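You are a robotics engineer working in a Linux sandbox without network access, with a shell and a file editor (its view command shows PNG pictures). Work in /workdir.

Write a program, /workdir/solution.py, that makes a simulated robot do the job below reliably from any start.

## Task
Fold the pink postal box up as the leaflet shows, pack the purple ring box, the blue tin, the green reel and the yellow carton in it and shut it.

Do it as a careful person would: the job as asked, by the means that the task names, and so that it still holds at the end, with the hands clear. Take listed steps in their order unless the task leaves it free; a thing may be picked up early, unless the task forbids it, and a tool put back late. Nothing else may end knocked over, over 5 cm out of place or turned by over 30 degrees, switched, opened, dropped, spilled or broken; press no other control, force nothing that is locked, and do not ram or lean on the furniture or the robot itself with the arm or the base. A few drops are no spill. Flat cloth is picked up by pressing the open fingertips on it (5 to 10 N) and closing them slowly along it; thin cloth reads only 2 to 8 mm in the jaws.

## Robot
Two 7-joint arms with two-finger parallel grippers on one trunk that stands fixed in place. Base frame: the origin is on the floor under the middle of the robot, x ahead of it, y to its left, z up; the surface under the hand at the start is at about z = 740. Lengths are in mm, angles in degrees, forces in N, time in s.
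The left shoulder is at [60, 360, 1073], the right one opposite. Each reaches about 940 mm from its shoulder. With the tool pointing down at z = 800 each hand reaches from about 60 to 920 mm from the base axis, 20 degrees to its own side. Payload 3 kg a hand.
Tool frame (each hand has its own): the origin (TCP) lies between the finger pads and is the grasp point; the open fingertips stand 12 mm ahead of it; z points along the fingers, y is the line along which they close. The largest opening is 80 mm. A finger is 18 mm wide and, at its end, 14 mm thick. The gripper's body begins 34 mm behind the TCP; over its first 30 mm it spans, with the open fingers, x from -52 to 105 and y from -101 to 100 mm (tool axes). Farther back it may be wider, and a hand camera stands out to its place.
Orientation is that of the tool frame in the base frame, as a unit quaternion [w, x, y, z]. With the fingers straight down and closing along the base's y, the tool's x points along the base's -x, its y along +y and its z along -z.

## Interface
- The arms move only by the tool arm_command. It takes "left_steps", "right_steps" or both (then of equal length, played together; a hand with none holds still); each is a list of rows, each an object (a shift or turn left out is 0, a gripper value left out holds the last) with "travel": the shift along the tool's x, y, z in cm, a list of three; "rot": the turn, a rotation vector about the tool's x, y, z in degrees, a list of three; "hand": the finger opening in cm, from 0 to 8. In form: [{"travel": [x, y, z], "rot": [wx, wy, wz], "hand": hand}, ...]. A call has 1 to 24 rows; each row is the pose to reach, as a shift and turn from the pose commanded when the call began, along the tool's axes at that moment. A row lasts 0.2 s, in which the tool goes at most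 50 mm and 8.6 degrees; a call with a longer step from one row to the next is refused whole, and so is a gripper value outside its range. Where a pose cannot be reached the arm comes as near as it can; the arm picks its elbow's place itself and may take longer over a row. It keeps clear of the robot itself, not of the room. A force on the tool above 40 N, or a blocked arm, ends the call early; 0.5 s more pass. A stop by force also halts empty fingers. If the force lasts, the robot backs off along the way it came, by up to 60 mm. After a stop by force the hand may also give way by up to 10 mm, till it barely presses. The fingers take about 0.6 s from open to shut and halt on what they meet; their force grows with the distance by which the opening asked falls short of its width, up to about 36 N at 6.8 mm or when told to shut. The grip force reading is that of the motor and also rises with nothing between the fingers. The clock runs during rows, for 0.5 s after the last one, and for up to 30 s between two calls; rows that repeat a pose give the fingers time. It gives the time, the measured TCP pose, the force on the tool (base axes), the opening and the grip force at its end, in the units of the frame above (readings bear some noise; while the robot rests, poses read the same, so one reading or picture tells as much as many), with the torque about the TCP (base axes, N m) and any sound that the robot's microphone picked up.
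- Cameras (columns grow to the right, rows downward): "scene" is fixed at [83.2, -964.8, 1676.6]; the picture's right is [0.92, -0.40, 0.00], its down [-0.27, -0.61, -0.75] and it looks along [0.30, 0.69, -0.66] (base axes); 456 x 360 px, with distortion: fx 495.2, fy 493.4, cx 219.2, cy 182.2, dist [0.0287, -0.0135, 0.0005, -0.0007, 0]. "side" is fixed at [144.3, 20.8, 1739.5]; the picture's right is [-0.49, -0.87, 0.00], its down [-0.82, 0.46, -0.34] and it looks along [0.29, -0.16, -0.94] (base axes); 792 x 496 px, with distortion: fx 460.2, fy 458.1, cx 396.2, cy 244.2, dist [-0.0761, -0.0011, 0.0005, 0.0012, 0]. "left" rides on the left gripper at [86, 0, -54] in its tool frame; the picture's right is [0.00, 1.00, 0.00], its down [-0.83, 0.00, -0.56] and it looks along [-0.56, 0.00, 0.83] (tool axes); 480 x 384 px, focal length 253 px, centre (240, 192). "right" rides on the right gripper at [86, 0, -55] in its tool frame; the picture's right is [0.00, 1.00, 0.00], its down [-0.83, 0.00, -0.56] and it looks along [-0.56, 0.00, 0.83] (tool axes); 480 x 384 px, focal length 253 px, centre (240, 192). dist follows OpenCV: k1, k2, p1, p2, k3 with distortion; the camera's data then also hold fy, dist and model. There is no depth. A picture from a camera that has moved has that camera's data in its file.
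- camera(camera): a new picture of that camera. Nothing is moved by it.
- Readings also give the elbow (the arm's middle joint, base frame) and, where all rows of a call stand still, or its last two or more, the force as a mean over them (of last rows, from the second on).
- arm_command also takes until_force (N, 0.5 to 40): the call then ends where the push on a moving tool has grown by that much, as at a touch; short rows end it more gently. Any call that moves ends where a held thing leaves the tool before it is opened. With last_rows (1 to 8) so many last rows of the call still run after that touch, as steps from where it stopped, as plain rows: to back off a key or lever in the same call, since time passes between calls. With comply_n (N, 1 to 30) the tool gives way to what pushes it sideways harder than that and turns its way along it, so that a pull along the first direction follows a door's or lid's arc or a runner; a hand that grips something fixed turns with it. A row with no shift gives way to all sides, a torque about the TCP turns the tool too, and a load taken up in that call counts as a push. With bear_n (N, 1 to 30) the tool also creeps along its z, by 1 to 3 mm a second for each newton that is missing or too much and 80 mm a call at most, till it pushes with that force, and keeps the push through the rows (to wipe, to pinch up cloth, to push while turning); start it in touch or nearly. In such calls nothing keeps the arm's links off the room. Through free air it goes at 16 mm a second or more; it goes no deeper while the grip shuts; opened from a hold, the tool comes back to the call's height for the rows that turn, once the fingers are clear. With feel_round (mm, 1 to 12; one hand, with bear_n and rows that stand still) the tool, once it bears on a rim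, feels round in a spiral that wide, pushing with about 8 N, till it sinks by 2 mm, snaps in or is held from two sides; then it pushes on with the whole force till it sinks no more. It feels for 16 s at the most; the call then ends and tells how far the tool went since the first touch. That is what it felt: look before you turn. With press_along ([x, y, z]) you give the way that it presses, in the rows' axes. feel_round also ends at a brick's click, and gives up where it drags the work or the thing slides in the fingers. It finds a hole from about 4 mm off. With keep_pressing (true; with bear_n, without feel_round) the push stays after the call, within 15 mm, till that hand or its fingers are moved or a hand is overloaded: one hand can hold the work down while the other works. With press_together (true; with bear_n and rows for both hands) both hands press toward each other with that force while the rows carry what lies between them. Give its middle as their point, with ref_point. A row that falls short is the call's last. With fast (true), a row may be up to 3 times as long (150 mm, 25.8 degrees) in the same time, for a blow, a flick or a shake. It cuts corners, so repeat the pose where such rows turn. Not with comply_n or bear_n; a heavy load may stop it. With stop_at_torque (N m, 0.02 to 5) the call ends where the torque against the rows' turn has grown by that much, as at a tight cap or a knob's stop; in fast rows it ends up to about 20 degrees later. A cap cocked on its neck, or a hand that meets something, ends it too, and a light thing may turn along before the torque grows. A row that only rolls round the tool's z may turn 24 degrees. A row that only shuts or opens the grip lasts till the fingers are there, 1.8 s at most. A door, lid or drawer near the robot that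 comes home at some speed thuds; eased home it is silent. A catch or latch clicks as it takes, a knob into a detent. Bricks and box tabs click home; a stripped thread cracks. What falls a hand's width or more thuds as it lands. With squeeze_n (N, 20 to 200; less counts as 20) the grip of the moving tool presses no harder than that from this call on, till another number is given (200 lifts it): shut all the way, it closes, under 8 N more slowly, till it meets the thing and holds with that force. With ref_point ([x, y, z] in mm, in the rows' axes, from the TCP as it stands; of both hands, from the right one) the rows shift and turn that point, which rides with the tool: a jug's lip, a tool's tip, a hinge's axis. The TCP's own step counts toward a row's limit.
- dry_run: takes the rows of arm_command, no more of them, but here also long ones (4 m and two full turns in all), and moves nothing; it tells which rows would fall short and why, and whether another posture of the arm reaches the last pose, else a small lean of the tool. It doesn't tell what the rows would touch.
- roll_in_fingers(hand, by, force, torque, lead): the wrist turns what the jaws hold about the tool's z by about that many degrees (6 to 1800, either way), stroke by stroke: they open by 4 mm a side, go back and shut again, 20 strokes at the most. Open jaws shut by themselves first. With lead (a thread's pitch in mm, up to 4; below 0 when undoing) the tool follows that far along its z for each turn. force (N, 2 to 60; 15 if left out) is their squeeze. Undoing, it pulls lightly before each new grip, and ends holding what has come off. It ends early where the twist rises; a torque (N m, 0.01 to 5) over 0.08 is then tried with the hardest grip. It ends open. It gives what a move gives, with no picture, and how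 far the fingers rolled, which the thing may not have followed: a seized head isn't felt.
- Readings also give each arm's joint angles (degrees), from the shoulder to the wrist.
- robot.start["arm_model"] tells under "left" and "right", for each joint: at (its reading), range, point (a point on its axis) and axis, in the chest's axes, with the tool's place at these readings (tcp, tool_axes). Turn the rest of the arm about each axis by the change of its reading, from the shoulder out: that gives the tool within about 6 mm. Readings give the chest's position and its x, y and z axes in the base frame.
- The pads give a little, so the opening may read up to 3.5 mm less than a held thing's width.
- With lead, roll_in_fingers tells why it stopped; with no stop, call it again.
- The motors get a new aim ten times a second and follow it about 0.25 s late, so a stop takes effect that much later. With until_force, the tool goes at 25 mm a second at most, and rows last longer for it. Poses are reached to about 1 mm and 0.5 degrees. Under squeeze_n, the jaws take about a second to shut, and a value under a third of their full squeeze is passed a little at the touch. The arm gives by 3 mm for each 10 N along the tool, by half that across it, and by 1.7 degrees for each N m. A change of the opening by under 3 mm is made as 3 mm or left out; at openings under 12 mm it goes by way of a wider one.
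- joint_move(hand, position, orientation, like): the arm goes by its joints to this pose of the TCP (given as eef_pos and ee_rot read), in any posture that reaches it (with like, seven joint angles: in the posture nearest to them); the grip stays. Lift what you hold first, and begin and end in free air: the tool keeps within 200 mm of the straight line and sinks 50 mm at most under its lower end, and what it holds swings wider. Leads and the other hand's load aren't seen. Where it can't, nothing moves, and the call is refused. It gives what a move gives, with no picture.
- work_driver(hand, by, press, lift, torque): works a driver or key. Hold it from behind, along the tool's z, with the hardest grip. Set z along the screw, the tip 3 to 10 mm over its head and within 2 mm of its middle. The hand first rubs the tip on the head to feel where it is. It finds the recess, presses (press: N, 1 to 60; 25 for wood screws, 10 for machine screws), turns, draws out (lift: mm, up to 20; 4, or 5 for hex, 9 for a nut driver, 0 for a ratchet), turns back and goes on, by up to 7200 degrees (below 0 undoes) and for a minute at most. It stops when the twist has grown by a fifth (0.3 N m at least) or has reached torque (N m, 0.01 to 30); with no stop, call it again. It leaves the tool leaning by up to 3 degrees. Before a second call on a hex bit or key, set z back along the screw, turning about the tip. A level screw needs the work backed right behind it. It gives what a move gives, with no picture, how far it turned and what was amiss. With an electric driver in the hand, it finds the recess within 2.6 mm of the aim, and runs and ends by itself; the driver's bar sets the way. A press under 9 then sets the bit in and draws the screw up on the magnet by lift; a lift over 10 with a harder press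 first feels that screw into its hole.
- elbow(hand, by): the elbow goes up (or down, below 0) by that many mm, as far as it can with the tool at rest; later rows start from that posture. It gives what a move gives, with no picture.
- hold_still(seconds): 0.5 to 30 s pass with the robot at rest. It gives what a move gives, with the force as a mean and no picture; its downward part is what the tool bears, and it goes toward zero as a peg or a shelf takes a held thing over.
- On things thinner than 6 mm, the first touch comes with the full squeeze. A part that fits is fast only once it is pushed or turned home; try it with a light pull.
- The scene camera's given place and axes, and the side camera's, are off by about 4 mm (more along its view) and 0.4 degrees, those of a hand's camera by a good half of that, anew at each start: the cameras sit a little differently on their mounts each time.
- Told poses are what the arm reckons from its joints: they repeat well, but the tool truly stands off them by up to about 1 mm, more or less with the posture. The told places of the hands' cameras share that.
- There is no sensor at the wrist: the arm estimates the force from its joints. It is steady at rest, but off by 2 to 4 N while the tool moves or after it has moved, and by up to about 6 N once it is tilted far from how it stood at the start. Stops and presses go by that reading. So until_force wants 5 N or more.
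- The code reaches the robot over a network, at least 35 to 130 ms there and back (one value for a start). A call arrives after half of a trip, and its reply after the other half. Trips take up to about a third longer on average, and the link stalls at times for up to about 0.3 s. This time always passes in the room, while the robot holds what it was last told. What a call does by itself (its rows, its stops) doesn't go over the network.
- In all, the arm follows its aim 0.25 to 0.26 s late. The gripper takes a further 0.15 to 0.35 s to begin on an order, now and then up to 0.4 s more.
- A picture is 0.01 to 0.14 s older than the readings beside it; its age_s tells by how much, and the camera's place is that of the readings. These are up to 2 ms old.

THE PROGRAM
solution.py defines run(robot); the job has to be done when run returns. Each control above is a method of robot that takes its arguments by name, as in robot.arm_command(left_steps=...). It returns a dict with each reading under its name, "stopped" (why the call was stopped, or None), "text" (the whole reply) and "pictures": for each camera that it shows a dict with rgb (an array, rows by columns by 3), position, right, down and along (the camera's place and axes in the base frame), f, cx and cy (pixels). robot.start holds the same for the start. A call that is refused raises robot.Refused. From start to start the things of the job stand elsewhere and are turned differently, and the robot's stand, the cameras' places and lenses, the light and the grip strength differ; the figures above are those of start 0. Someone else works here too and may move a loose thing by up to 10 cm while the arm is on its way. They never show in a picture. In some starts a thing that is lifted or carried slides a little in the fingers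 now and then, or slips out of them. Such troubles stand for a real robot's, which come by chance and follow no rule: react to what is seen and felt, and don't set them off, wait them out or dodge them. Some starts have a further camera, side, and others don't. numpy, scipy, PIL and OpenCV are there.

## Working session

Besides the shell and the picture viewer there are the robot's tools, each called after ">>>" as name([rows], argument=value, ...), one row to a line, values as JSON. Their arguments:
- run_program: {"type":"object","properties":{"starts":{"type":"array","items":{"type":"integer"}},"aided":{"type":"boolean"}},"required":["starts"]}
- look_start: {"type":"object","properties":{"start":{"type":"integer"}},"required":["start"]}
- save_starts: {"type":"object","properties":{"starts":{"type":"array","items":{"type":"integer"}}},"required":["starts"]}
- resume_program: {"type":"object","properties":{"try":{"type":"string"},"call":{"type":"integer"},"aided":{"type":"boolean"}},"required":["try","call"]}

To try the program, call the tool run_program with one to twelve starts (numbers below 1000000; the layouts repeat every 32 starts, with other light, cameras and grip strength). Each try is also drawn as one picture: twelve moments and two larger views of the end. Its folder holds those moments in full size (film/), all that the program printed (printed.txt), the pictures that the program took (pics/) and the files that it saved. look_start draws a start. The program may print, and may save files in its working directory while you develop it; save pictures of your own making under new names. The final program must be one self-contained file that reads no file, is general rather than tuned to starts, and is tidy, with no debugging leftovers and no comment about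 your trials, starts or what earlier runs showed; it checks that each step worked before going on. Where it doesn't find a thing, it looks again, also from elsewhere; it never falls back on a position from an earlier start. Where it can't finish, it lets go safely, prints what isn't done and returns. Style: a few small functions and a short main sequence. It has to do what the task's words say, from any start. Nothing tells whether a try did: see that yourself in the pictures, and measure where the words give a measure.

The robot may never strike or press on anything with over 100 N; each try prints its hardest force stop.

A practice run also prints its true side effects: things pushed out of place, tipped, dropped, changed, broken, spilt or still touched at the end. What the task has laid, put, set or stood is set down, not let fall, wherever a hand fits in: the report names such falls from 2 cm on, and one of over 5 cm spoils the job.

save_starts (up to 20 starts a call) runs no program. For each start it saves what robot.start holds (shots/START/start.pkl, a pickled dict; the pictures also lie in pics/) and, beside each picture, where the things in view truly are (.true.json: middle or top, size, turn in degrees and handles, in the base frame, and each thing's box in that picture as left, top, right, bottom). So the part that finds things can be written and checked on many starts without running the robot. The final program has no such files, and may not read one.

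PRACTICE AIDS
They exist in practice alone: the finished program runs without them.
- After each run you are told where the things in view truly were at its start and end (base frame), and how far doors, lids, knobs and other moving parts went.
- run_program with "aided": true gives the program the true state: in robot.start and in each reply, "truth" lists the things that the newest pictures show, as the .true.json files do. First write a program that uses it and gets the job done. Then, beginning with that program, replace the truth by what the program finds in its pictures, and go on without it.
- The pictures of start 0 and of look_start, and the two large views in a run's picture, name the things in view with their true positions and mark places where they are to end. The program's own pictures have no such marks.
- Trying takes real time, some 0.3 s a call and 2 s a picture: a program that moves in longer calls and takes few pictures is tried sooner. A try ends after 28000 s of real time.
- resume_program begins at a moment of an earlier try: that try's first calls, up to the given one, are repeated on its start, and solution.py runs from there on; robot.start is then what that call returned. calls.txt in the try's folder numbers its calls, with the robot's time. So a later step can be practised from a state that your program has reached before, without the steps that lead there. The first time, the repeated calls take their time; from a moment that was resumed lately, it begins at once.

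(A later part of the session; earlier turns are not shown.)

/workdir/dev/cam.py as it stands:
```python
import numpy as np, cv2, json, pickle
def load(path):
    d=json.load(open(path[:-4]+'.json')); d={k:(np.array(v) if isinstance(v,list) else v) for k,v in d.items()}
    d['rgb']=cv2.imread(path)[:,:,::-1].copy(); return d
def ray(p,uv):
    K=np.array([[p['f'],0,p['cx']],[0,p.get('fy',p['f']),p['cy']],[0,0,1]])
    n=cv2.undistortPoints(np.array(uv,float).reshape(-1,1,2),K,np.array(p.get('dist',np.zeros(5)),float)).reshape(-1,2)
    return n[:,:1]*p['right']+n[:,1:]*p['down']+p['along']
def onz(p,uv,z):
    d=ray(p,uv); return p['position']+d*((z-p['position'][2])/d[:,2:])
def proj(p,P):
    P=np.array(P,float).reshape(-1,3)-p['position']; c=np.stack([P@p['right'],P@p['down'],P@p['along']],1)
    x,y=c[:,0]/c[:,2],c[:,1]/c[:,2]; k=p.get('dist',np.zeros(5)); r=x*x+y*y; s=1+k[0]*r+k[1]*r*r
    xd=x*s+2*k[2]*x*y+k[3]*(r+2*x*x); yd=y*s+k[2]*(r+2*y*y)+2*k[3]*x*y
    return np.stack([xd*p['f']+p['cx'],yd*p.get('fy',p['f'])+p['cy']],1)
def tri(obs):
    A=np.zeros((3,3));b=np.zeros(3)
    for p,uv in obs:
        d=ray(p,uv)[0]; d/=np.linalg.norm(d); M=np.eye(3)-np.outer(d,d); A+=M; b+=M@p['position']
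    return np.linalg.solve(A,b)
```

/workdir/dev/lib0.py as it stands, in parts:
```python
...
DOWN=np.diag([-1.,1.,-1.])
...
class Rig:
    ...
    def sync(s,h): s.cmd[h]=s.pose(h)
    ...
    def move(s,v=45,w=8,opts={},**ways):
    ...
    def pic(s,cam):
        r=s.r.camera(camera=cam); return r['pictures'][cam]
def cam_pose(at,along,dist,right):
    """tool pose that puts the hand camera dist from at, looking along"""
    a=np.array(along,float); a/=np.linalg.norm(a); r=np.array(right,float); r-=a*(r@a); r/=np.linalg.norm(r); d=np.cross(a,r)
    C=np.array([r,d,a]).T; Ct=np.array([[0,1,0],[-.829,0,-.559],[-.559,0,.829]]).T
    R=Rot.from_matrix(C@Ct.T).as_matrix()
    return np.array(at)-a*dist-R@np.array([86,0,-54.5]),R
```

```bash
cd /workdir && ls runs/004_start22 runs/004_start22/pics | head -100; cat runs/004_start22/calls.txt | head -20
```

```text
runs/004_start22:
calls.txt
film
film.png
pics
printed.txt
solution.py

runs/004_start22/pics:
000_left.json
000_left.png
000_right.json
000_right.png
000_scene.json
000_scene.png
000_side.json
000_side.png
002_side.json
002_side.png
003_scene.json
003_scene.png
005_left.json
005_left.png
007_left.json
007_left.png
010_left.json
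010_left.png
012_left.json
012_left.png
014_left.json
014_left.png
016_left.json
016_left.png
018_left.json
018_left.png
021_left.json
021_left.png
023_left.json
023_left.png
025_left.json
025_left.png
027_left.json
027_left.png
030_left.json
030_left.png
032_left.json
032_left.png
034_left.json
034_left.png
036_left.json
036_left.png
1 1.8 s arm_command
2 1.9 s camera
3 2.1 s camera
4 4.0 s arm_command
5 4.1 s camera
6 5.8 s arm_command
7 5.9 s camera
8 8.0 s arm_command
9 8.1 s camera
10 8.9 s arm_command
11 9.1 s camera
12 10.0 s arm_command
13 10.2 s camera
14 11.0 s arm_command
15 11.2 s camera
16 12.0 s arm_command
17 12.1 s camera
18 14.8 s arm_command
19 14.9 s camera
20 16.2 s arm_command
```

```bash
cd /workdir && cat > dev/mont.py <<'E'
import sys,cv2,numpy as np,glob,os
# usage: mont.py out cols scale rot files...
out,cols,sc,rot=sys.argv[1],int(sys.argv[2]),float(sys.argv[3]),int(sys.argv[4]); fs=sys.argv[5:]
ims=[]
for f in fs:
    im=cv2.imread(f)
    if rot and ('left' in f or 'right' in f): im=im[::-1,::-1].copy()
    im=cv2.resize(im,None,fx=sc,fy=sc,interpolation=cv2.INTER_CUBIC)
    cv2.putText(im,os.path.basename(f)[:-4],(3,14),0,0.5,(0,255,255),1); ims.append(im)
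H=max(i.shape[0] for i in ims);W=max(i.shape[1] for i in ims)
ims=[cv2.copyMakeBorder(i,0,H-i.shape[0],0,W-i.shape[1],cv2.BORDER_CONSTANT) for i in ims]
while len(ims)%cols: ims.append(np.zeros_like(ims[0]))
cv2.imwrite(out,np.vstack([np.hstack(ims[i:i+cols]) for i in range(0,len(ims),cols)]))
E
python3 dev/mont.py pics/m.png 3 1.3 1 runs/004_start22/pics/0{05,07,10,12,21,27}_left.png
```

```text
(no output)
```

View /workdir/pics/m.png

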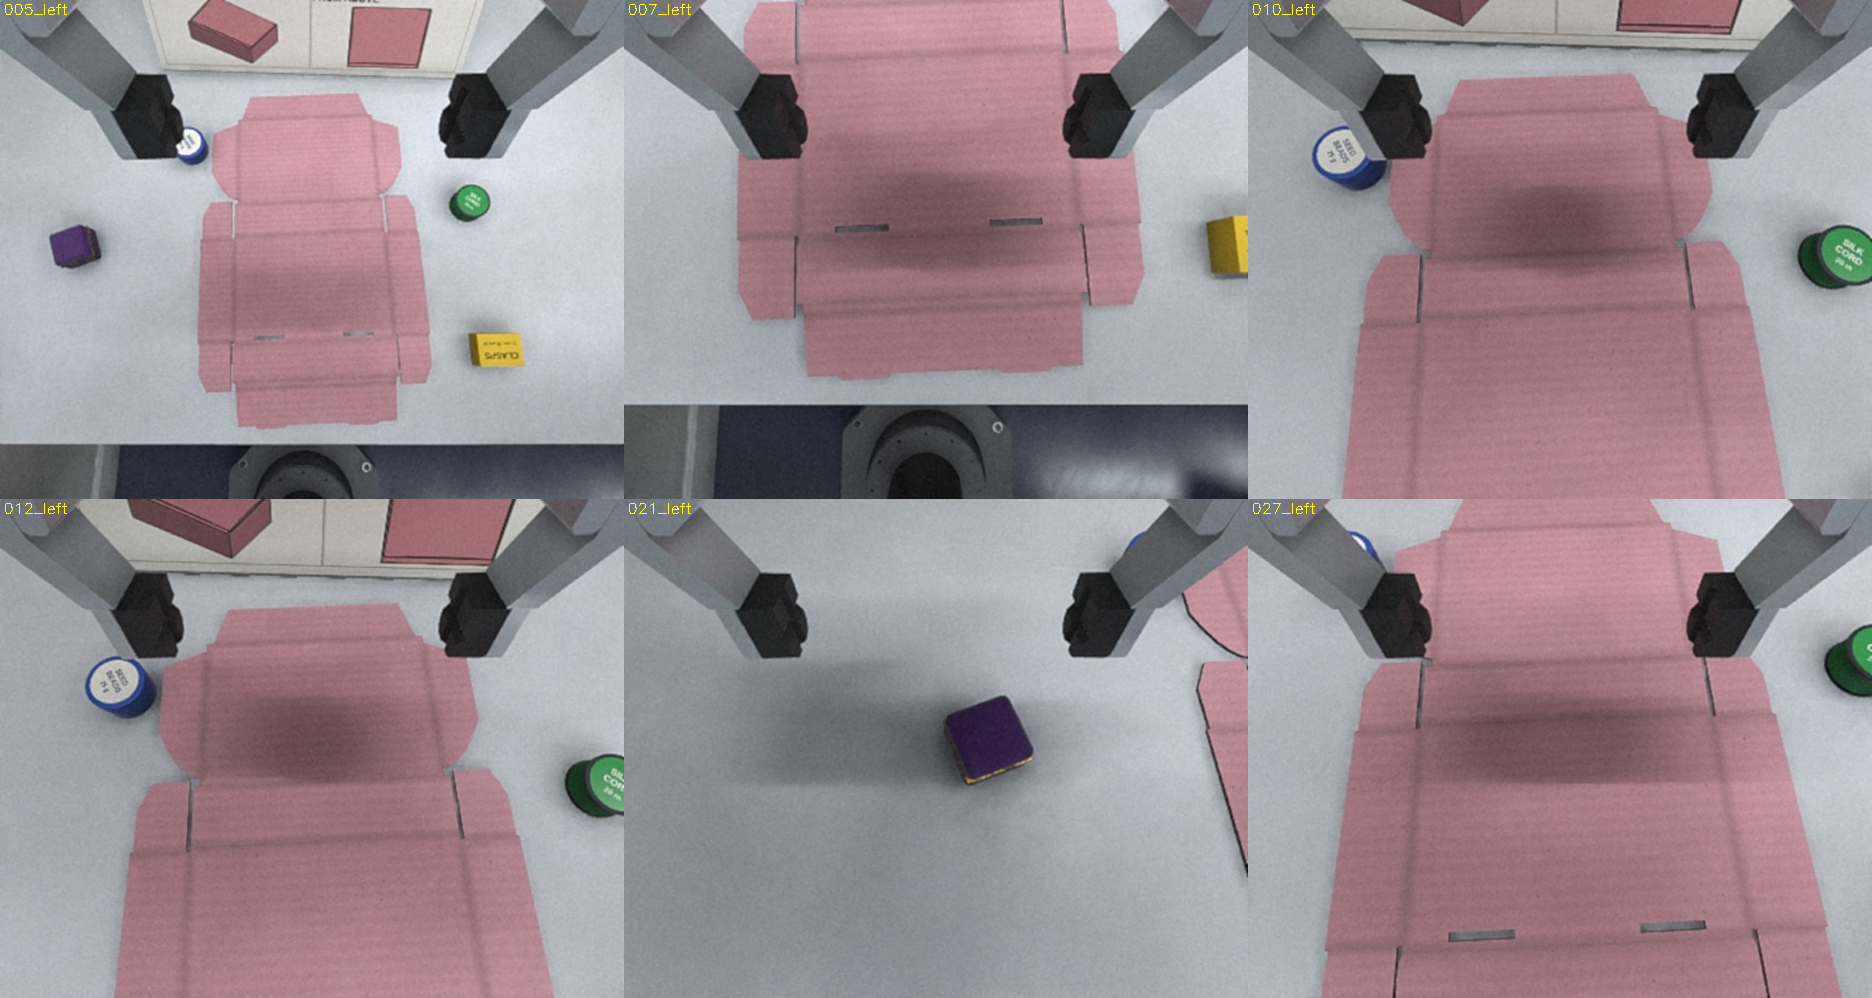

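```bash
cd /workdir && python3 - <<'E'
import sys; sys.path.insert(0,'dev')
from cam import *
st=pickle.load(open('shots/0/start.pkl','rb'))['pictures']
print(onz(st['scene'],[(288,152),(384,243)],740))
print(onz(st['right'],[(172,246)],740),onz(st['left'],[(143,206)],740))
st=pickle.load(open('shots/21/start.pkl','rb'))['pictures']
print(onz(st['scene'],[(757-456,480-360),(845-456,578-360)],740))
E
```

```text
[[ 757.29143361   50.45354666  740.        ]
 [ 793.07160185 -369.74381456  740.        ]]
[[ 785.13976963 -371.22499403  740.        ]] [[751.38891418  44.19018948 740.        ]]
[[ 828.84118056  178.65345195  740.        ]
 [ 798.11667528 -257.68891804  740.        ]]
```

```bash
cd /workdir && cat dev/lib0.py > solution.py; cat >> solution.py <<'E'
def run(robot):
    g=Rig(robot)
    g.move(left=[([450,450,1100],DOWN)])
    A=np.array([752,45,740.]);B=np.array([787,-371,740.]); u=(B-A)/np.linalg.norm(B-A); n=np.array([-u[1],u[0],0])
    up=n*.5+Z*.866; al=n*.866-Z*.5
    for s,ys in ((235,(52,156,260,364)),(150,(364,260,156,52)),(75,(105,315))):
      for y in ys:
        p,R=cam_pose(A+u*y+up*s,al if s>100 else n*.75-Z*.66,150,-u)
        g.move(right=[(p,R)]); g.pic('right'); print(p,g.last['right_eef_pos'])
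        if np.linalg.norm(p-g.last['right_eef_pos'])>4: g.sync('right')
E
```

```text
(no output)
```

>>> run_program(starts=[0])

```text
start 0: the program ran to its end; ended at 18 s after 21 calls; force stops 0; side effects: none; picture: runs/005_start0/film.png
truly, at the start (base frame, mm): pink postal box middle [536.0, 4.0, 741.0], turned 148.0 degrees; purple ring box middle [364.0, 81.0, 755.0], turned -113.0 degrees; pink postal box inside top [536.0, 2.0, 743.0], turned 148.0 degrees; blue tin middle [540.0, 237.0, 751.0], turned 20.0 degrees; green reel middle [667.0, -336.0, 750.0], turned 29.0 degrees; yellow carton middle [492.0, -375.0, 751.0], turned 89.0 degrees; pink postal box inner wall middle [608.0, 121.0, 741.0], turned to 0.0 degrees (shut 90.0, open 0.0); pink postal box wall top middle [596.0, 100.0, 741.0], turned to -0.0 degrees (shut 90.0, open 0.0); pink postal box front wall middle [583.0, 79.0, 741.0], turned to -0.0 degrees (shut 90.0, open 0.0); pink postal box right front ear middle [483.0, 143.0, 741.0], turned to -0.0 degrees (shut 90.0, open 0.0); pink postal box left front ear middle [684.0, 19.0, 741.0], turned to -0.0 degrees (shut 90.0, open 0.0); pink postal box left lid wing middle [537.0, -201.0, 741.0], turned to 0.0 degrees (shut 90.0, open 0.0); pink postal box right side middle [436.0, 66.0, 741.0], turned to 0.0 degrees (shut 90.0, open 0.0); pink postal box lid flap middle [406.0, -209.0, 741.0], turned to 0.0 degrees (shut 90.0, open 0.0); pink postal box lid middle [447.0, -142.0, 741.0], turned to -0.0 degrees (shut 90.0, open 0.0); pink postal box left side middle [637.0, -58.0, 741.0], turned to 0.0 degrees (shut 90.0, open 0.0)
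truly, at the end (base frame, mm): pink postal box middle [536.0, 4.0, 741.0], turned 148.0 degrees; purple ring box middle [364.0, 81.0, 755.0], turned -113.0 degrees; pink postal box inside top [536.0, 2.0, 743.0], turned 148.0 degrees; blue tin middle [540.0, 237.0, 751.0], turned 20.0 degrees; green reel middle [667.0, -336.0, 750.0], turned 29.0 degrees; yellow carton middle [492.0, -375.0, 751.0], turned 89.0 degrees; leaflet middle [865.0, -152.0, 873.0], turned -85.0 degrees; pink postal box left back ear middle [591.0, -132.0, 741.0], turned to 0.0 degrees (shut 90.0, open 0.0); pink postal box left side middle [637.0, -58.0, 741.0], turned to 0.0 degrees (shut 90.0, open 0.0); pink postal box left lid wing middle [537.0, -201.0, 741.0], turned to 0.0 degrees (shut 90.0, open 0.0); pink postal box left front ear middle [684.0, 19.0, 741.0], turned to -0.0 degrees (shut 90.0, open 0.0); pink postal box back wall middle [490.0, -71.0, 741.0], turned to -0.0 degrees (shut 90.0, open 0.0); pink postal box lid middle [447.0, -142.0, 741.0], turned to -0.0 degrees (shut 90.0, open 0.0); pink postal box lid flap middle [406.0, -209.0, 741.0], turned to 0.0 degrees (shut 90.0, open 0.0); pink postal box front wall middle [583.0, 79.0, 741.0], turned to -0.0 degrees (shut 90.0, open 0.0); pink postal box wall top middle [596.0, 100.0, 741.0], turned to -0.0 degrees (shut 90.0, open 0.0)
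truly, parts that move: pink postal box inner wall turns from 90 (shut) to 0 (open) degrees: 0 at the start, 0 to 0 on the way, 0 at the end; pink postal box wall top turns from 90 (shut) to 0 (open) degrees: -0 at the start, -0 to -0 on the way, -0 at the end; pink postal box front wall turns from 90 (shut) to 0 (open) degrees: -0 at the start, -0 to -0 on the way, -0 at the end; pink postal box right front ear turns from 90 (shut) to 0 (open) degrees: -0 at the start, -0 to -0 on the way, -0 at the end; pink postal box left front ear turns from 90 (shut) to 0 (open) degrees: -0 at the start, -0 to -0 on the way, -0 at the end; pink postal box left lid wing turns from 90 (shut) to 0 (open) degrees: 0 at the start, 0 to 0 on the way, 0 at the end; pink postal box right side turns from 90 (shut) to 0 (open) degrees: 0 at the start, 0 to 0 on the way, 0 at the end; pink postal box lid flap turns from 90 (shut) to 0 (open) degrees: 0 at the start, 0 to 0 on the way, 0 at the end
[8.44833095e+02 6.26756811e-01 1.00724007e+03] [844.6, 1.0, 1007.3]
[ 853.55228932 -103.00709697 1007.24006625] [853.6, -102.0, 1007.3]
[ 862.27148375 -206.64095074 1007.24006625] [862.7, -205.9, 1007.3]
[ 870.99067817 -310.27480452 1007.24006625] [871.1, -309.5, 1007.5]
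[ 828.64030524 -313.83793686  933.63006625] [828.4, -313.3, 933.7]
[ 819.92111081 -210.20408308  933.63006625] [820.5, -209.4, 933.5]
[ 811.20191638 -106.5702293   933.63006625] [811.7, -106.7, 934.2]
[802.48272195  -2.93637553 933.63006625] [802.5, -3.5, 933.6]
[782.61229421 -57.79541932 873.08386325] [783.2, -56.6, 873.2]
[ 800.21835989 -267.0560856   873.08386325] [800.6, -267.8, 873.5]
```

```bash
cd /workdir && python3 - <<'E'
import sys,glob; sys.path.insert(0,'dev')
from cam import *
fs=sorted(glob.glob('runs/005_start0/pics/*_right.png'))[1:]
A=np.array([752,45,740.]);B=np.array([787,-371,740.]); u=(B-A)/np.linalg.norm(B-A); n=np.array([-u[1],u[0],0]); up=n*.5+np.array([0,0,.866])
ims=[]
for f in fs:
    im=cv2.imread(f)[::-1,::-1]; im=im[90:300,130:350]
    ims.append(cv2.resize(im,None,fx=2.2,fy=2.2,interpolation=cv2.INTER_LANCZOS4))
cv2.imwrite('pics/m.png',np.vstack([np.hstack(ims[:4]),np.hstack(ims[4:8][::-1]),np.hstack(ims[8:]*2)]))
E
```

```text
(no output)
```

View /workdir/pics/m.png

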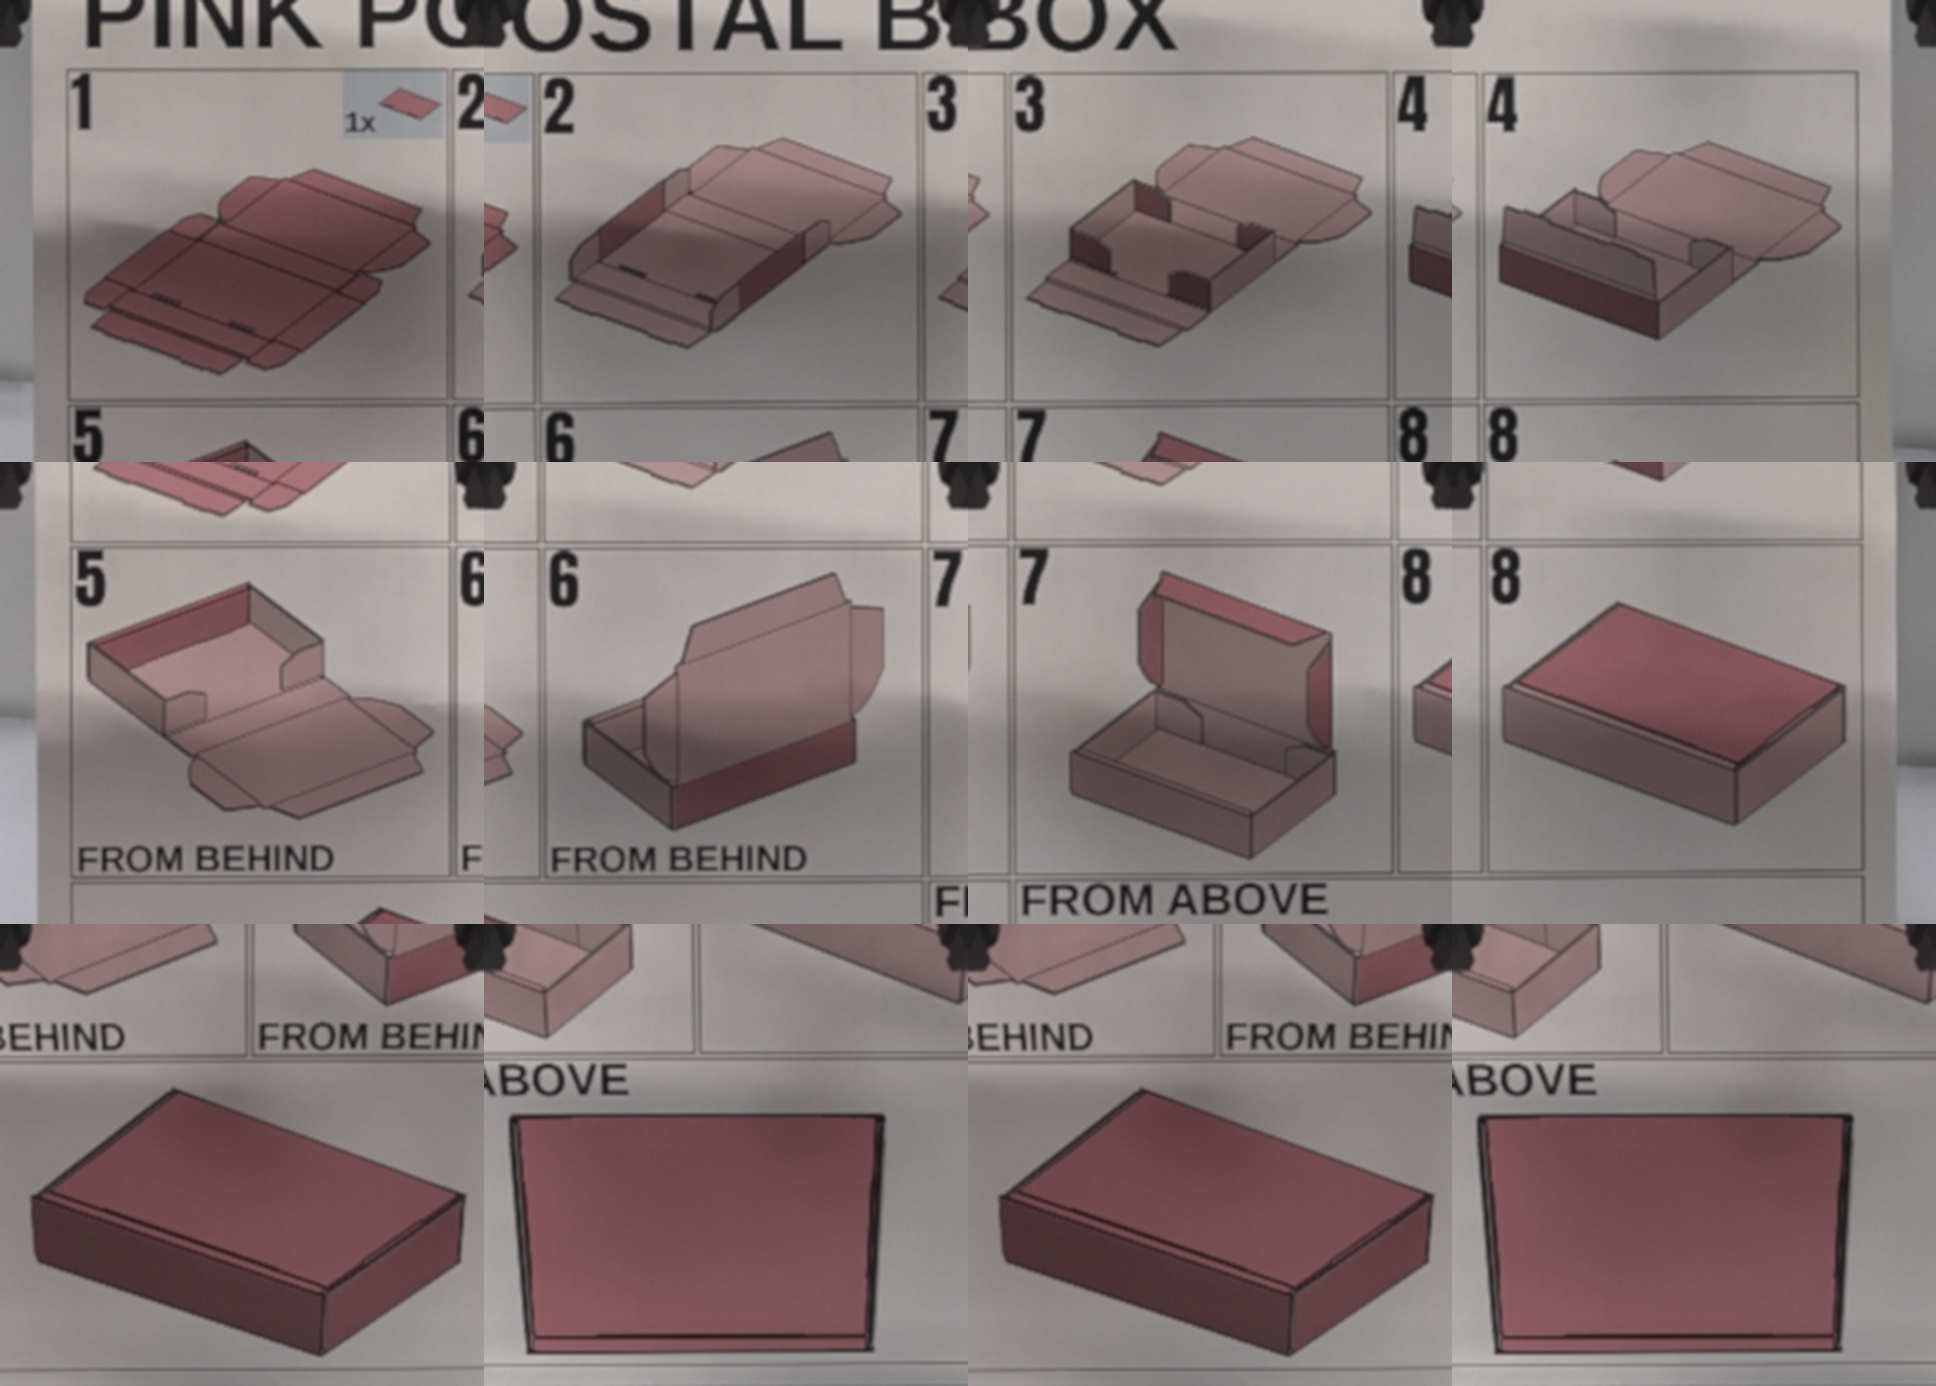

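```bash
cd /workdir && python3 - <<'E'
import sys,glob; sys.path.insert(0,'dev')
from cam import *
c=np.array([580,-26,0.]);a=np.radians(-87.6)
R=np.array([[np.cos(a),-np.sin(a),0],[np.sin(a),np.cos(a),0],[0,0,1]])
S=3
xs=np.arange(-160,160,1/S); ys=np.arange(290,-180,-1/S)
G=np.stack(list(np.meshgrid(xs,ys))+[np.full((len(ys),len(xs)),742.5)],-1).reshape(-1,3)@R.T+c
ims=[]
for f in ['007','010']:
    p=load(f'runs/004_start22/pics/{f}_left.png'); p['cx']-=.5;p['cy']-=.5
    uv=proj(p,G).reshape(len(ys),len(xs),2).astype(np.float32)
    im=cv2.remap(p['rgb'][:,:,::-1],uv[...,0],uv[...,1],cv2.INTER_CUBIC)
    for x in range(-160,160,20):
        cv2.putText(im,str(x),((x+160)*S-10,12),0,.4,(0,255,255))
        for y in range(-180,290,20):
            cv2.circle(im,((x+160)*S,(290-y)*S),1,(0,255,0),-1)
    for y in range(-180,290,20): cv2.putText(im,str(y),(0,(290-y)*S+4),0,.4,(0,255,255))
    ims.append(im)
cv2.imwrite('pics/m.png',np.hstack(ims))
E
```

```text
(no output)
```

View /workdir/pics/m.png

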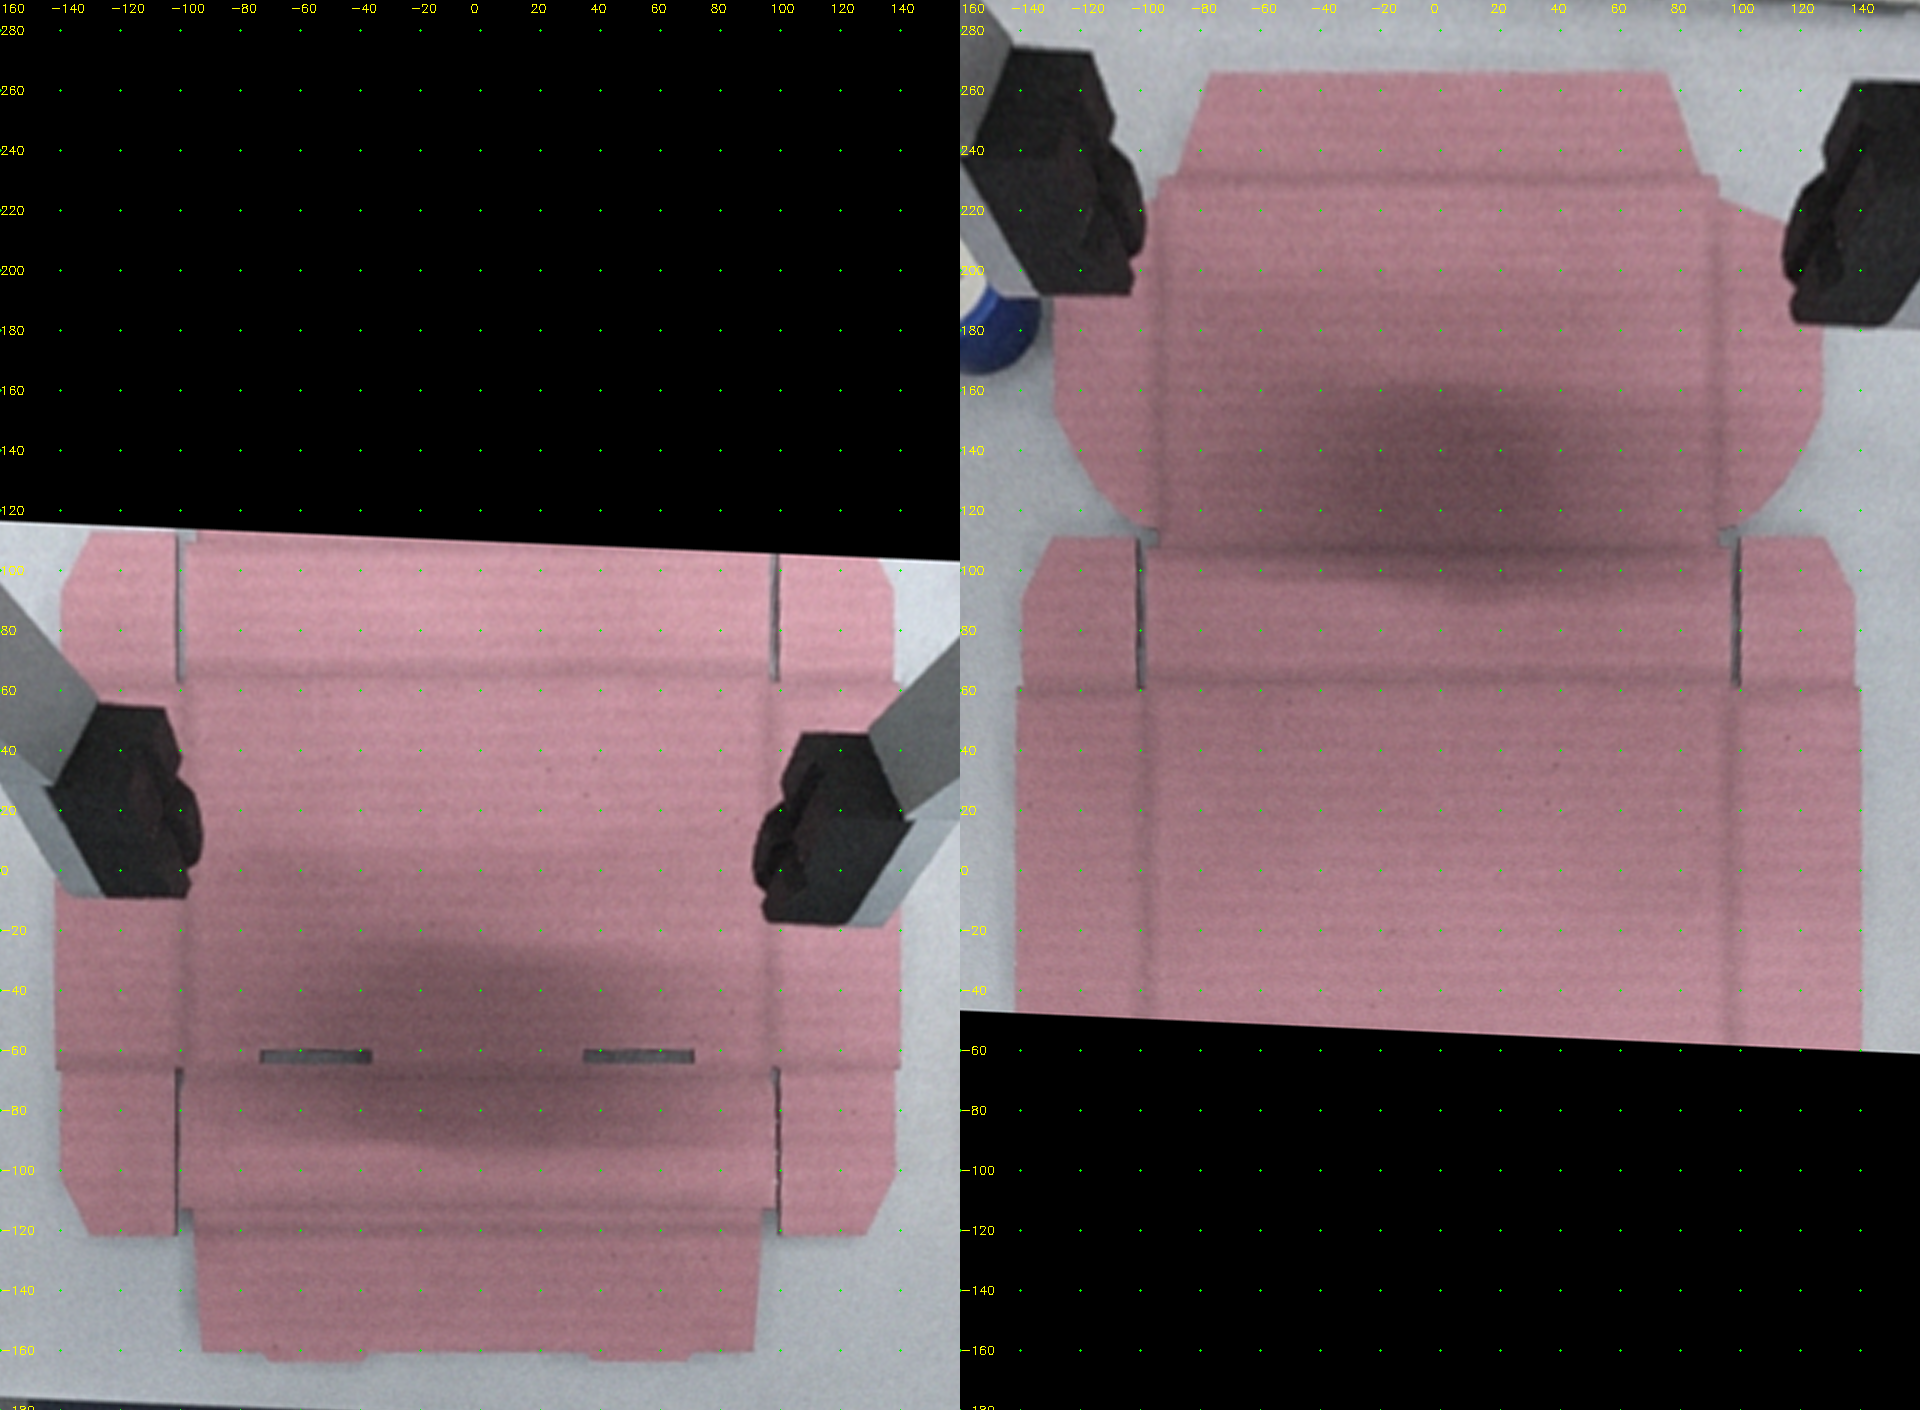

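```bash
cd /workdir
cat > dev/exp.py <<'E'
def truth(g):
    return {t['name'].replace('pink postal box','').strip() or 'box':t for t in (g.last.get('truth') or [])}
def show(g,tag,cam=None):
    if cam:
        r=g.r.camera(camera=cam); g.last={**g.last,'truth':r.get('truth')}
    T=truth(g); L=g.last
    ab=lambda n:''.join(w[0] for w in n.split()) if ' ' in n else n
    print(tag,'t=%.1f'%L['time'],{ab(n):round(t['now']) for n,t in T.items() if 'now' in t and abs(t['now'])>.6},T.get('box',{}).get('centre'),T.get('box',{}).get('yaw'),T.get('box',{}).get('tilt'),
      'L',np.round(g.B.loc(L['left_eef_pos']),1),np.round(np.array(L['left_force'])@g.B.R,1),'R',np.round(g.B.loc(L['right_eef_pos']),1),np.round(np.array(L['right_force'])@g.B.R,1), [l for l in L['text'].split('\n') if 'sound' in l or 'heard' in l])
class Frame:
    def __init__(s,c,yaw): s.c=np.array(c,float); s.R=rot(Z,yaw); s.yaw=yaw
    def at(s,*p): return s.c+s.R@np.array(p,float).ravel()
    def loc(s,p): return (np.array(p)-s.c)@s.R
    def tip(s,p,turn,lean=0,roll=0,g=None):
        """fingertip middle at p; camera side (tool x) toward angle turn; hand leans toward its camera by lean"""
        R=s.R@rot(Z,turn-180)@DOWN@rot(Y,-lean)@rot(X,roll)
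        return (s.at(p)-12*R[:,2],R,g)
E
cat dev/lib0.py dev/exp.py > solution.py; cat >> solution.py <<'E'
def run(robot):
    g=Rig(robot); B=g.B=Frame([580,-26,740],-87.6)
    show(g,'start')
    g.move(left=[B.tip((-155,0,150),180,0,g=0)],right=[B.tip((30,0,150),0,20,g=80)])
    show(g,'above','side')
    g.move(left=[B.tip((-155,0,8),180,0,g=0)],right=[B.tip((30,0,14),0,20,g=80)])
    show(g,'low')
    for z in (6,5,4,3):
        g.move(right=[B.tip((30,0,z),0,20)]); show(g,f'R{z}')
    for z in (2,1,0,-1,0.6):
        g.move(left=[B.tip((-155,0,z),180,0)]); show(g,f'L{z}')
    for x in (-151,-150,-149,-148,-147):
        g.move(left=[B.tip((x,0,.6),180,0)]); show(g,f'Lx{x}')
    g.pic('left')
    for a in (5,10,20,30,45,60):
        t=np.radians(a); r=41.5
        g.move(left=[B.tip((-96.5-9-r*np.cos(t),0,.6+r*np.sin(t)),180,0)],v=3); show(g,f'a{a}')
    g.pic('left')
    g.move(left=[B.tip((-160,0,40),180,0)],v=10); show(g,'off','left')
    g.r.hold_still(seconds=5); show(g,'later','left')
E
```

```text
(no output)
```

>>> run_program(starts=[22], aided=true)

```text
start 22: the program ran to its end; ended at 32 s after 29 calls; force stops 0; side effects: postal is still touched; picture: runs/006_start22/film.png
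truly, at the start (base frame, mm): pink postal box middle [580.0, -26.0, 741.0], turned -88.0 degrees; purple ring box middle [626.0, 265.0, 755.0], turned -69.0 degrees; pink postal box inside top [581.0, -26.0, 743.0], turned -88.0 degrees; blue tin middle [763.0, 136.0, 751.0], turned -147.0 degrees; green reel middle [684.0, -227.0, 750.0], turned -128.0 degrees; yellow carton middle [505.0, -239.0, 751.0], turned 91.0 degrees; pink postal box right front ear middle [494.0, -147.0, 741.0], turned to -0.0 degrees (shut 90.0, open 0.0); pink postal box right side middle [584.0, -144.0, 741.0], turned to 0.0 degrees (shut 90.0, open 0.0); pink postal box left back ear middle [662.0, 96.0, 741.0], turned to 0.0 degrees (shut 90.0, open 0.0); pink postal box left side middle [575.0, 92.0, 741.0], turned to 0.0 degrees (shut 90.0, open 0.0); pink postal box left lid wing middle [749.0, 89.0, 741.0], turned to 0.0 degrees (shut 90.0, open 0.0); pink postal box right back ear middle [672.0, -140.0, 741.0], turned to 0.0 degrees (shut 90.0, open 0.0); pink postal box left front ear middle [485.0, 88.0, 741.0], turned to -0.0 degrees (shut 90.0, open 0.0); pink postal box front wall middle [491.0, -29.0, 741.0], turned to -0.0 degrees (shut 90.0, open 0.0); pink postal box wall top middle [467.0, -30.0, 741.0], turned to -0.0 degrees (shut 90.0, open 0.0); pink postal box inner wall middle [442.0, -31.0, 741.0], turned to 0.0 degrees (shut 90.0, open 0.0)
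truly, at the end (base frame, mm): pink postal box middle [580.0, -26.0, 741.0], turned -88.0 degrees; purple ring box middle [626.0, 265.0, 755.0], turned -69.0 degrees; pink postal box inside top [582.0, -26.0, 743.0], turned -88.0 degrees; blue tin middle [763.0, 136.0, 751.0], turned -147.0 degrees; green reel middle [684.0, -227.0, 750.0], turned -128.0 degrees; yellow carton middle [505.0, -239.0, 751.0], turned 91.0 degrees; pink postal box left side middle [575.0, 92.0, 742.0], turned to 1.3 degrees (shut 90.0, open 0.0); pink postal box right side middle [585.0, -144.0, 742.0], turned to 0.0 degrees (shut 90.0, open 0.0); pink postal box back wall middle [668.0, -22.0, 741.0], turned to 0.0 degrees (shut 90.0, open 0.0); pink postal box front wall middle [492.0, -30.0, 742.0], turned to 0.0 degrees (shut 90.0, open 0.0); pink postal box left back ear middle [663.0, 95.0, 742.0], turned to 0.0 degrees (shut 90.0, open 0.0); pink postal box left front ear middle [485.0, 88.0, 742.0], turned to 0.0 degrees (shut 90.0, open 0.0); pink postal box wall top middle [467.0, -31.0, 742.0], turned to -0.0 degrees (shut 90.0, open 0.0); pink postal box right back ear middle [673.0, -140.0, 742.0], turned to 0.0 degrees (shut 90.0, open 0.0); pink postal box right front ear middle [495.0, -148.0, 742.0], turned to 0.0 degrees (shut 90.0, open 0.0); pink postal box inner wall middle [443.0, -32.0, 742.0], turned to -0.0 degrees (shut 90.0, open 0.0)
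truly, parts that move: pink postal box right front ear turns from 90 (shut) to 0 (open) degrees: -0 at the start, -0 to -0 on the way, 0 at the end; pink postal box right side turns from 90 (shut) to 0 (open) degrees: 0 at the start, 0 to 0 on the way, 0 at the end; pink postal box left back ear turns from 90 (shut) to 0 (open) degrees: 0 at the start, 0 to 0 on the way, 0 at the end; pink postal box left side turns from 90 (shut) to 0 (open) degrees: 0 at the start, 0 to 2.7 on the way, 1.3 at the end; pink postal box left lid wing turns from 90 (shut) to 0 (open) degrees: 0 at the start, 0 to 0 on the way, 0 at the end; pink postal box right back ear turns from 90 (shut) to 0 (open) degrees: 0 at the start, 0 to 0 on the way, 0 at the end; pink postal box left front ear turns from 90 (shut) to 0 (open) degrees: -0 at the start, -0 to -0 on the way, 0 at the end; pink postal box front wall turns from 90 (shut) to 0 (open) degrees: -0 at the start, -0 to -0 on the way, 0 at the end
4] [-0.5 -1.7  4.7] []
R3 t=8.0 {} [580.0, -26.0, 741.0] -88.0 0 L [-155.3   -0.6   20.3] [ 0.3 -1.7 -1.3] R [34.  -0.1 17.3] [-0.  -2.5  7. ] []
L2 t=8.8 {} [580.0, -26.0, 741.0] -88.0 0 L [-154.3   -0.    13.5] [ 2.1 -1.1  1. ] R [34.  -0.  17.3] [-0.1 -2.5  7. ] []
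L1 t=9.8 {} [580.0, -26.0, 741.0] -88.0 0 L [-154.2   -0.3   12.7] [ 1.8 -0.8  1.1] R [34.  -0.  17.3] [-0.4 -2.1  6.4] []
L0 t=10.7 {} [580.0, -26.0, 741.0] -88.0 0 L [-154.6    0.5   12.4] [ 2.1 -1.1  1.7] R [34.  -0.  17.4] [-0.1 -2.5  6.7] []
L-1 t=11.5 {} [580.0, -26.0, 741.0] -88.0 0 L [-154.6    0.5   12.4] [ 1.8 -1.5  3.2] R [34.  -0.  17.4] [-0.2 -2.3  6.7] []
L0.6 t=12.4 {} [580.0, -26.0, 741.0] -88.0 0 L [-154.6    0.2   12.5] [ 2.3 -0.5  1.5] R [34.  -0.  17.3] [-0.1 -2.5  7.1] []
Lx-151 t=13.2 {} [580.0, -26.0, 741.0] -88.0 0 L [-151.2   -0.4   12.6] [ 1.2 -1.8  1. ] R [34.  -0.  17.4] [-0.4 -2.4  6.8] []
Lx-150 t=14.1 {} [580.0, -26.0, 741.0] -88.0 0 L [-149.4   -0.5   12.8] [ 1.  -1.1 -0.2] R [34.  -0.  17.3] [ 0.2 -2.5  7. ] []
Lx-149 t=14.9 {} [580.0, -26.0, 741.0] -88.0 0 L [-1.488e+02 -1.000e-01  1.310e+01] [ 0.3 -1.7 -0.3] R [34.  -0.  17.3] [-0.3 -2.3  6.8] []
Lx-148 t=15.8 {} [580.0, -26.0, 741.0] -88.0 0 L [-148.6    0.2   13. ] [-2.2 -2.   0.5] R [34.  -0.  17.3] [-0.2 -2.3  6.8] []
Lx-147 t=16.6 {} [580.0, -26.0, 741.0] -88.0 0 L [-148.3    0.2   13.1] [-3.2 -1.   0.1] R [34.2  0.2 17.4] [ 0.3 -2.1  6.8] []
a5 t=17.8 {'ls': 3} [580.0, -26.0, 741.0] -88.0 0 L [-1.478e+02  1.000e-01  1.580e+01] [-3.8 -1.1 -0.7] R [34.5  0.2 17.3] [ 0.8 -2.   6.8] []
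a10 t=18.8 {'ls': 1} [580.0, -26.0, 741.0] -88.0 0 L [-146.    -0.4   19.8] [ 1.4 -1.8  0.8] R [34.5  0.3 17.3] [ 0.8 -1.9  6.7] []
a20 t=20.1 {'ls': 1} [580.0, -26.0, 741.0] -88.0 0 L [-1.441e+02 -1.000e-01  2.670e+01] [ 1.1 -1.2 -0.5] R [34.5  0.3 17.3] [ 0.7 -1.9  6.4] []
a30 t=21.3 {'ls': 1} [580.0, -26.0, 741.0] -88.0 0 L [-141.2   -0.5   33.5] [ 1.4 -2.1 -1.4] R [34.5  0.3 17.4] [ 0.5 -1.6  6.4] []
a45 t=22.8 {'ls': 1} [580.0, -26.0, 741.0] -88.0 0 L [-134.4   -0.3   42.1] [ 1.5 -2.2  0. ] R [34.5  0.3 17.3] [ 0.5 -2.   7.1] []
a60 t=24.2 {'ls': 1} [580.0, -26.0, 741.0] -88.0 0 L [-125.8   -0.    48.8] [ 0.6 -1.7  0.4] R [34.4  0.3 17.3] [ 0.3 -1.7  6.5] []
off t=25.8 {'ls': 1} [580.0, -26.0, 741.0] -88.0 0 L [-159.9   -0.3   51.8] [ 0.9 -0.4 -0.4] R [34.4  0.3 17.3] [ 0.9 -1.8  6.8] []
later t=25.8 {'ls': 1} [580.0, -26.0, 741.0] -88.0 0 L [-159.9   -0.3   51.8] [ 0.9 -0.4 -0.4] R [34.4  0.3 17.3] [ 0.9 -1.8  6.8] []
```

```bash
cd /workdir && head -8 runs/006_start22/printed.txt; ls runs/006_start22/pics/*.png runs/006_start22/film; python3 dev/mont.py pics/m.png 2 2 0 $(ls runs/006_start22/pics/*_left.png | sed -n 2,3p)
```

```text
start t=0.0 {} [580.0, -26.0, 741.0] -88.0 0 L [-257.2   81.   313.2] [0. 0. 0.] R [207.5 -55.4 325.6] [0. 0. 0.] []
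above t=3.0 {} [580.0, -26.0, 741.0] -88.0 0 L [-154.8   -0.6  161.8] [0.  0.4 1.3] R [ 3.450e+01 -1.000e-01  1.611e+02] [ 1.8 -1.5 -1.1] []
low t=4.6 {} [580.0, -26.0, 741.0] -88.0 0 L [-1.547e+02 -1.000e-01  2.080e+01] [ 0.5 -1.5 -0.7] R [33.8 -0.1 25.8] [-1.1 -1.3 -2.2] []
R6 t=5.5 {} [580.0, -26.0, 742.0] -88.0 0 L [-155.1   -0.6   20.3] [ 0.3 -1.5 -1.1] R [34.1 -0.1 17.8] [-0.4 -0.2 -0.2] []
R5 t=6.3 {} [580.0, -26.0, 741.0] -88.0 0 L [-155.1   -0.6   20.3] [ 0.5 -1.7 -1.2] R [34.  -0.1 17.5] [-0.5 -0.8  2. ] []
R4 t=7.2 {} [580.0, -26.0, 741.0] -88.0 0 L [-155.1   -0.6   20.4] [ 0.5 -1.8 -1.3] R [34.  -0.1 17.4] [-0.5 -1.7  4.7] []
R3 t=8.0 {} [580.0, -26.0, 741.0] -88.0 0 L [-155.3   -0.6   20.3] [ 0.3 -1.7 -1.3] R [34.  -0.1 17.3] [-0.  -2.5  7. ] []
L2 t=8.8 {} [580.0, -26.0, 741.0] -88.0 0 L [-154.3   -0.    13.5] [ 2.1 -1.1  1. ] R [34.  -0.  17.3] [-0.1 -2.5  7. ] []
runs/006_start22/pics/000_left.png
runs/006_start22/pics/000_right.png
runs/006_start22/pics/000_scene.png
runs/006_start22/pics/000_side.png
runs/006_start22/pics/002_side.png
runs/006_start22/pics/021_left.png
runs/006_start22/pics/029_left.png
runs/006_start22/pics/031_left.png
runs/006_start22/pics/034_left.png

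runs/006_start22/film:
00_0s.png
01_5s.png
02_5s.png
03_11s.png
04_11s.png
05_16s.png
06_16s.png
07_21s.png
08_21s.png
09_32s.png
10_32s.png
11_32s.png
```

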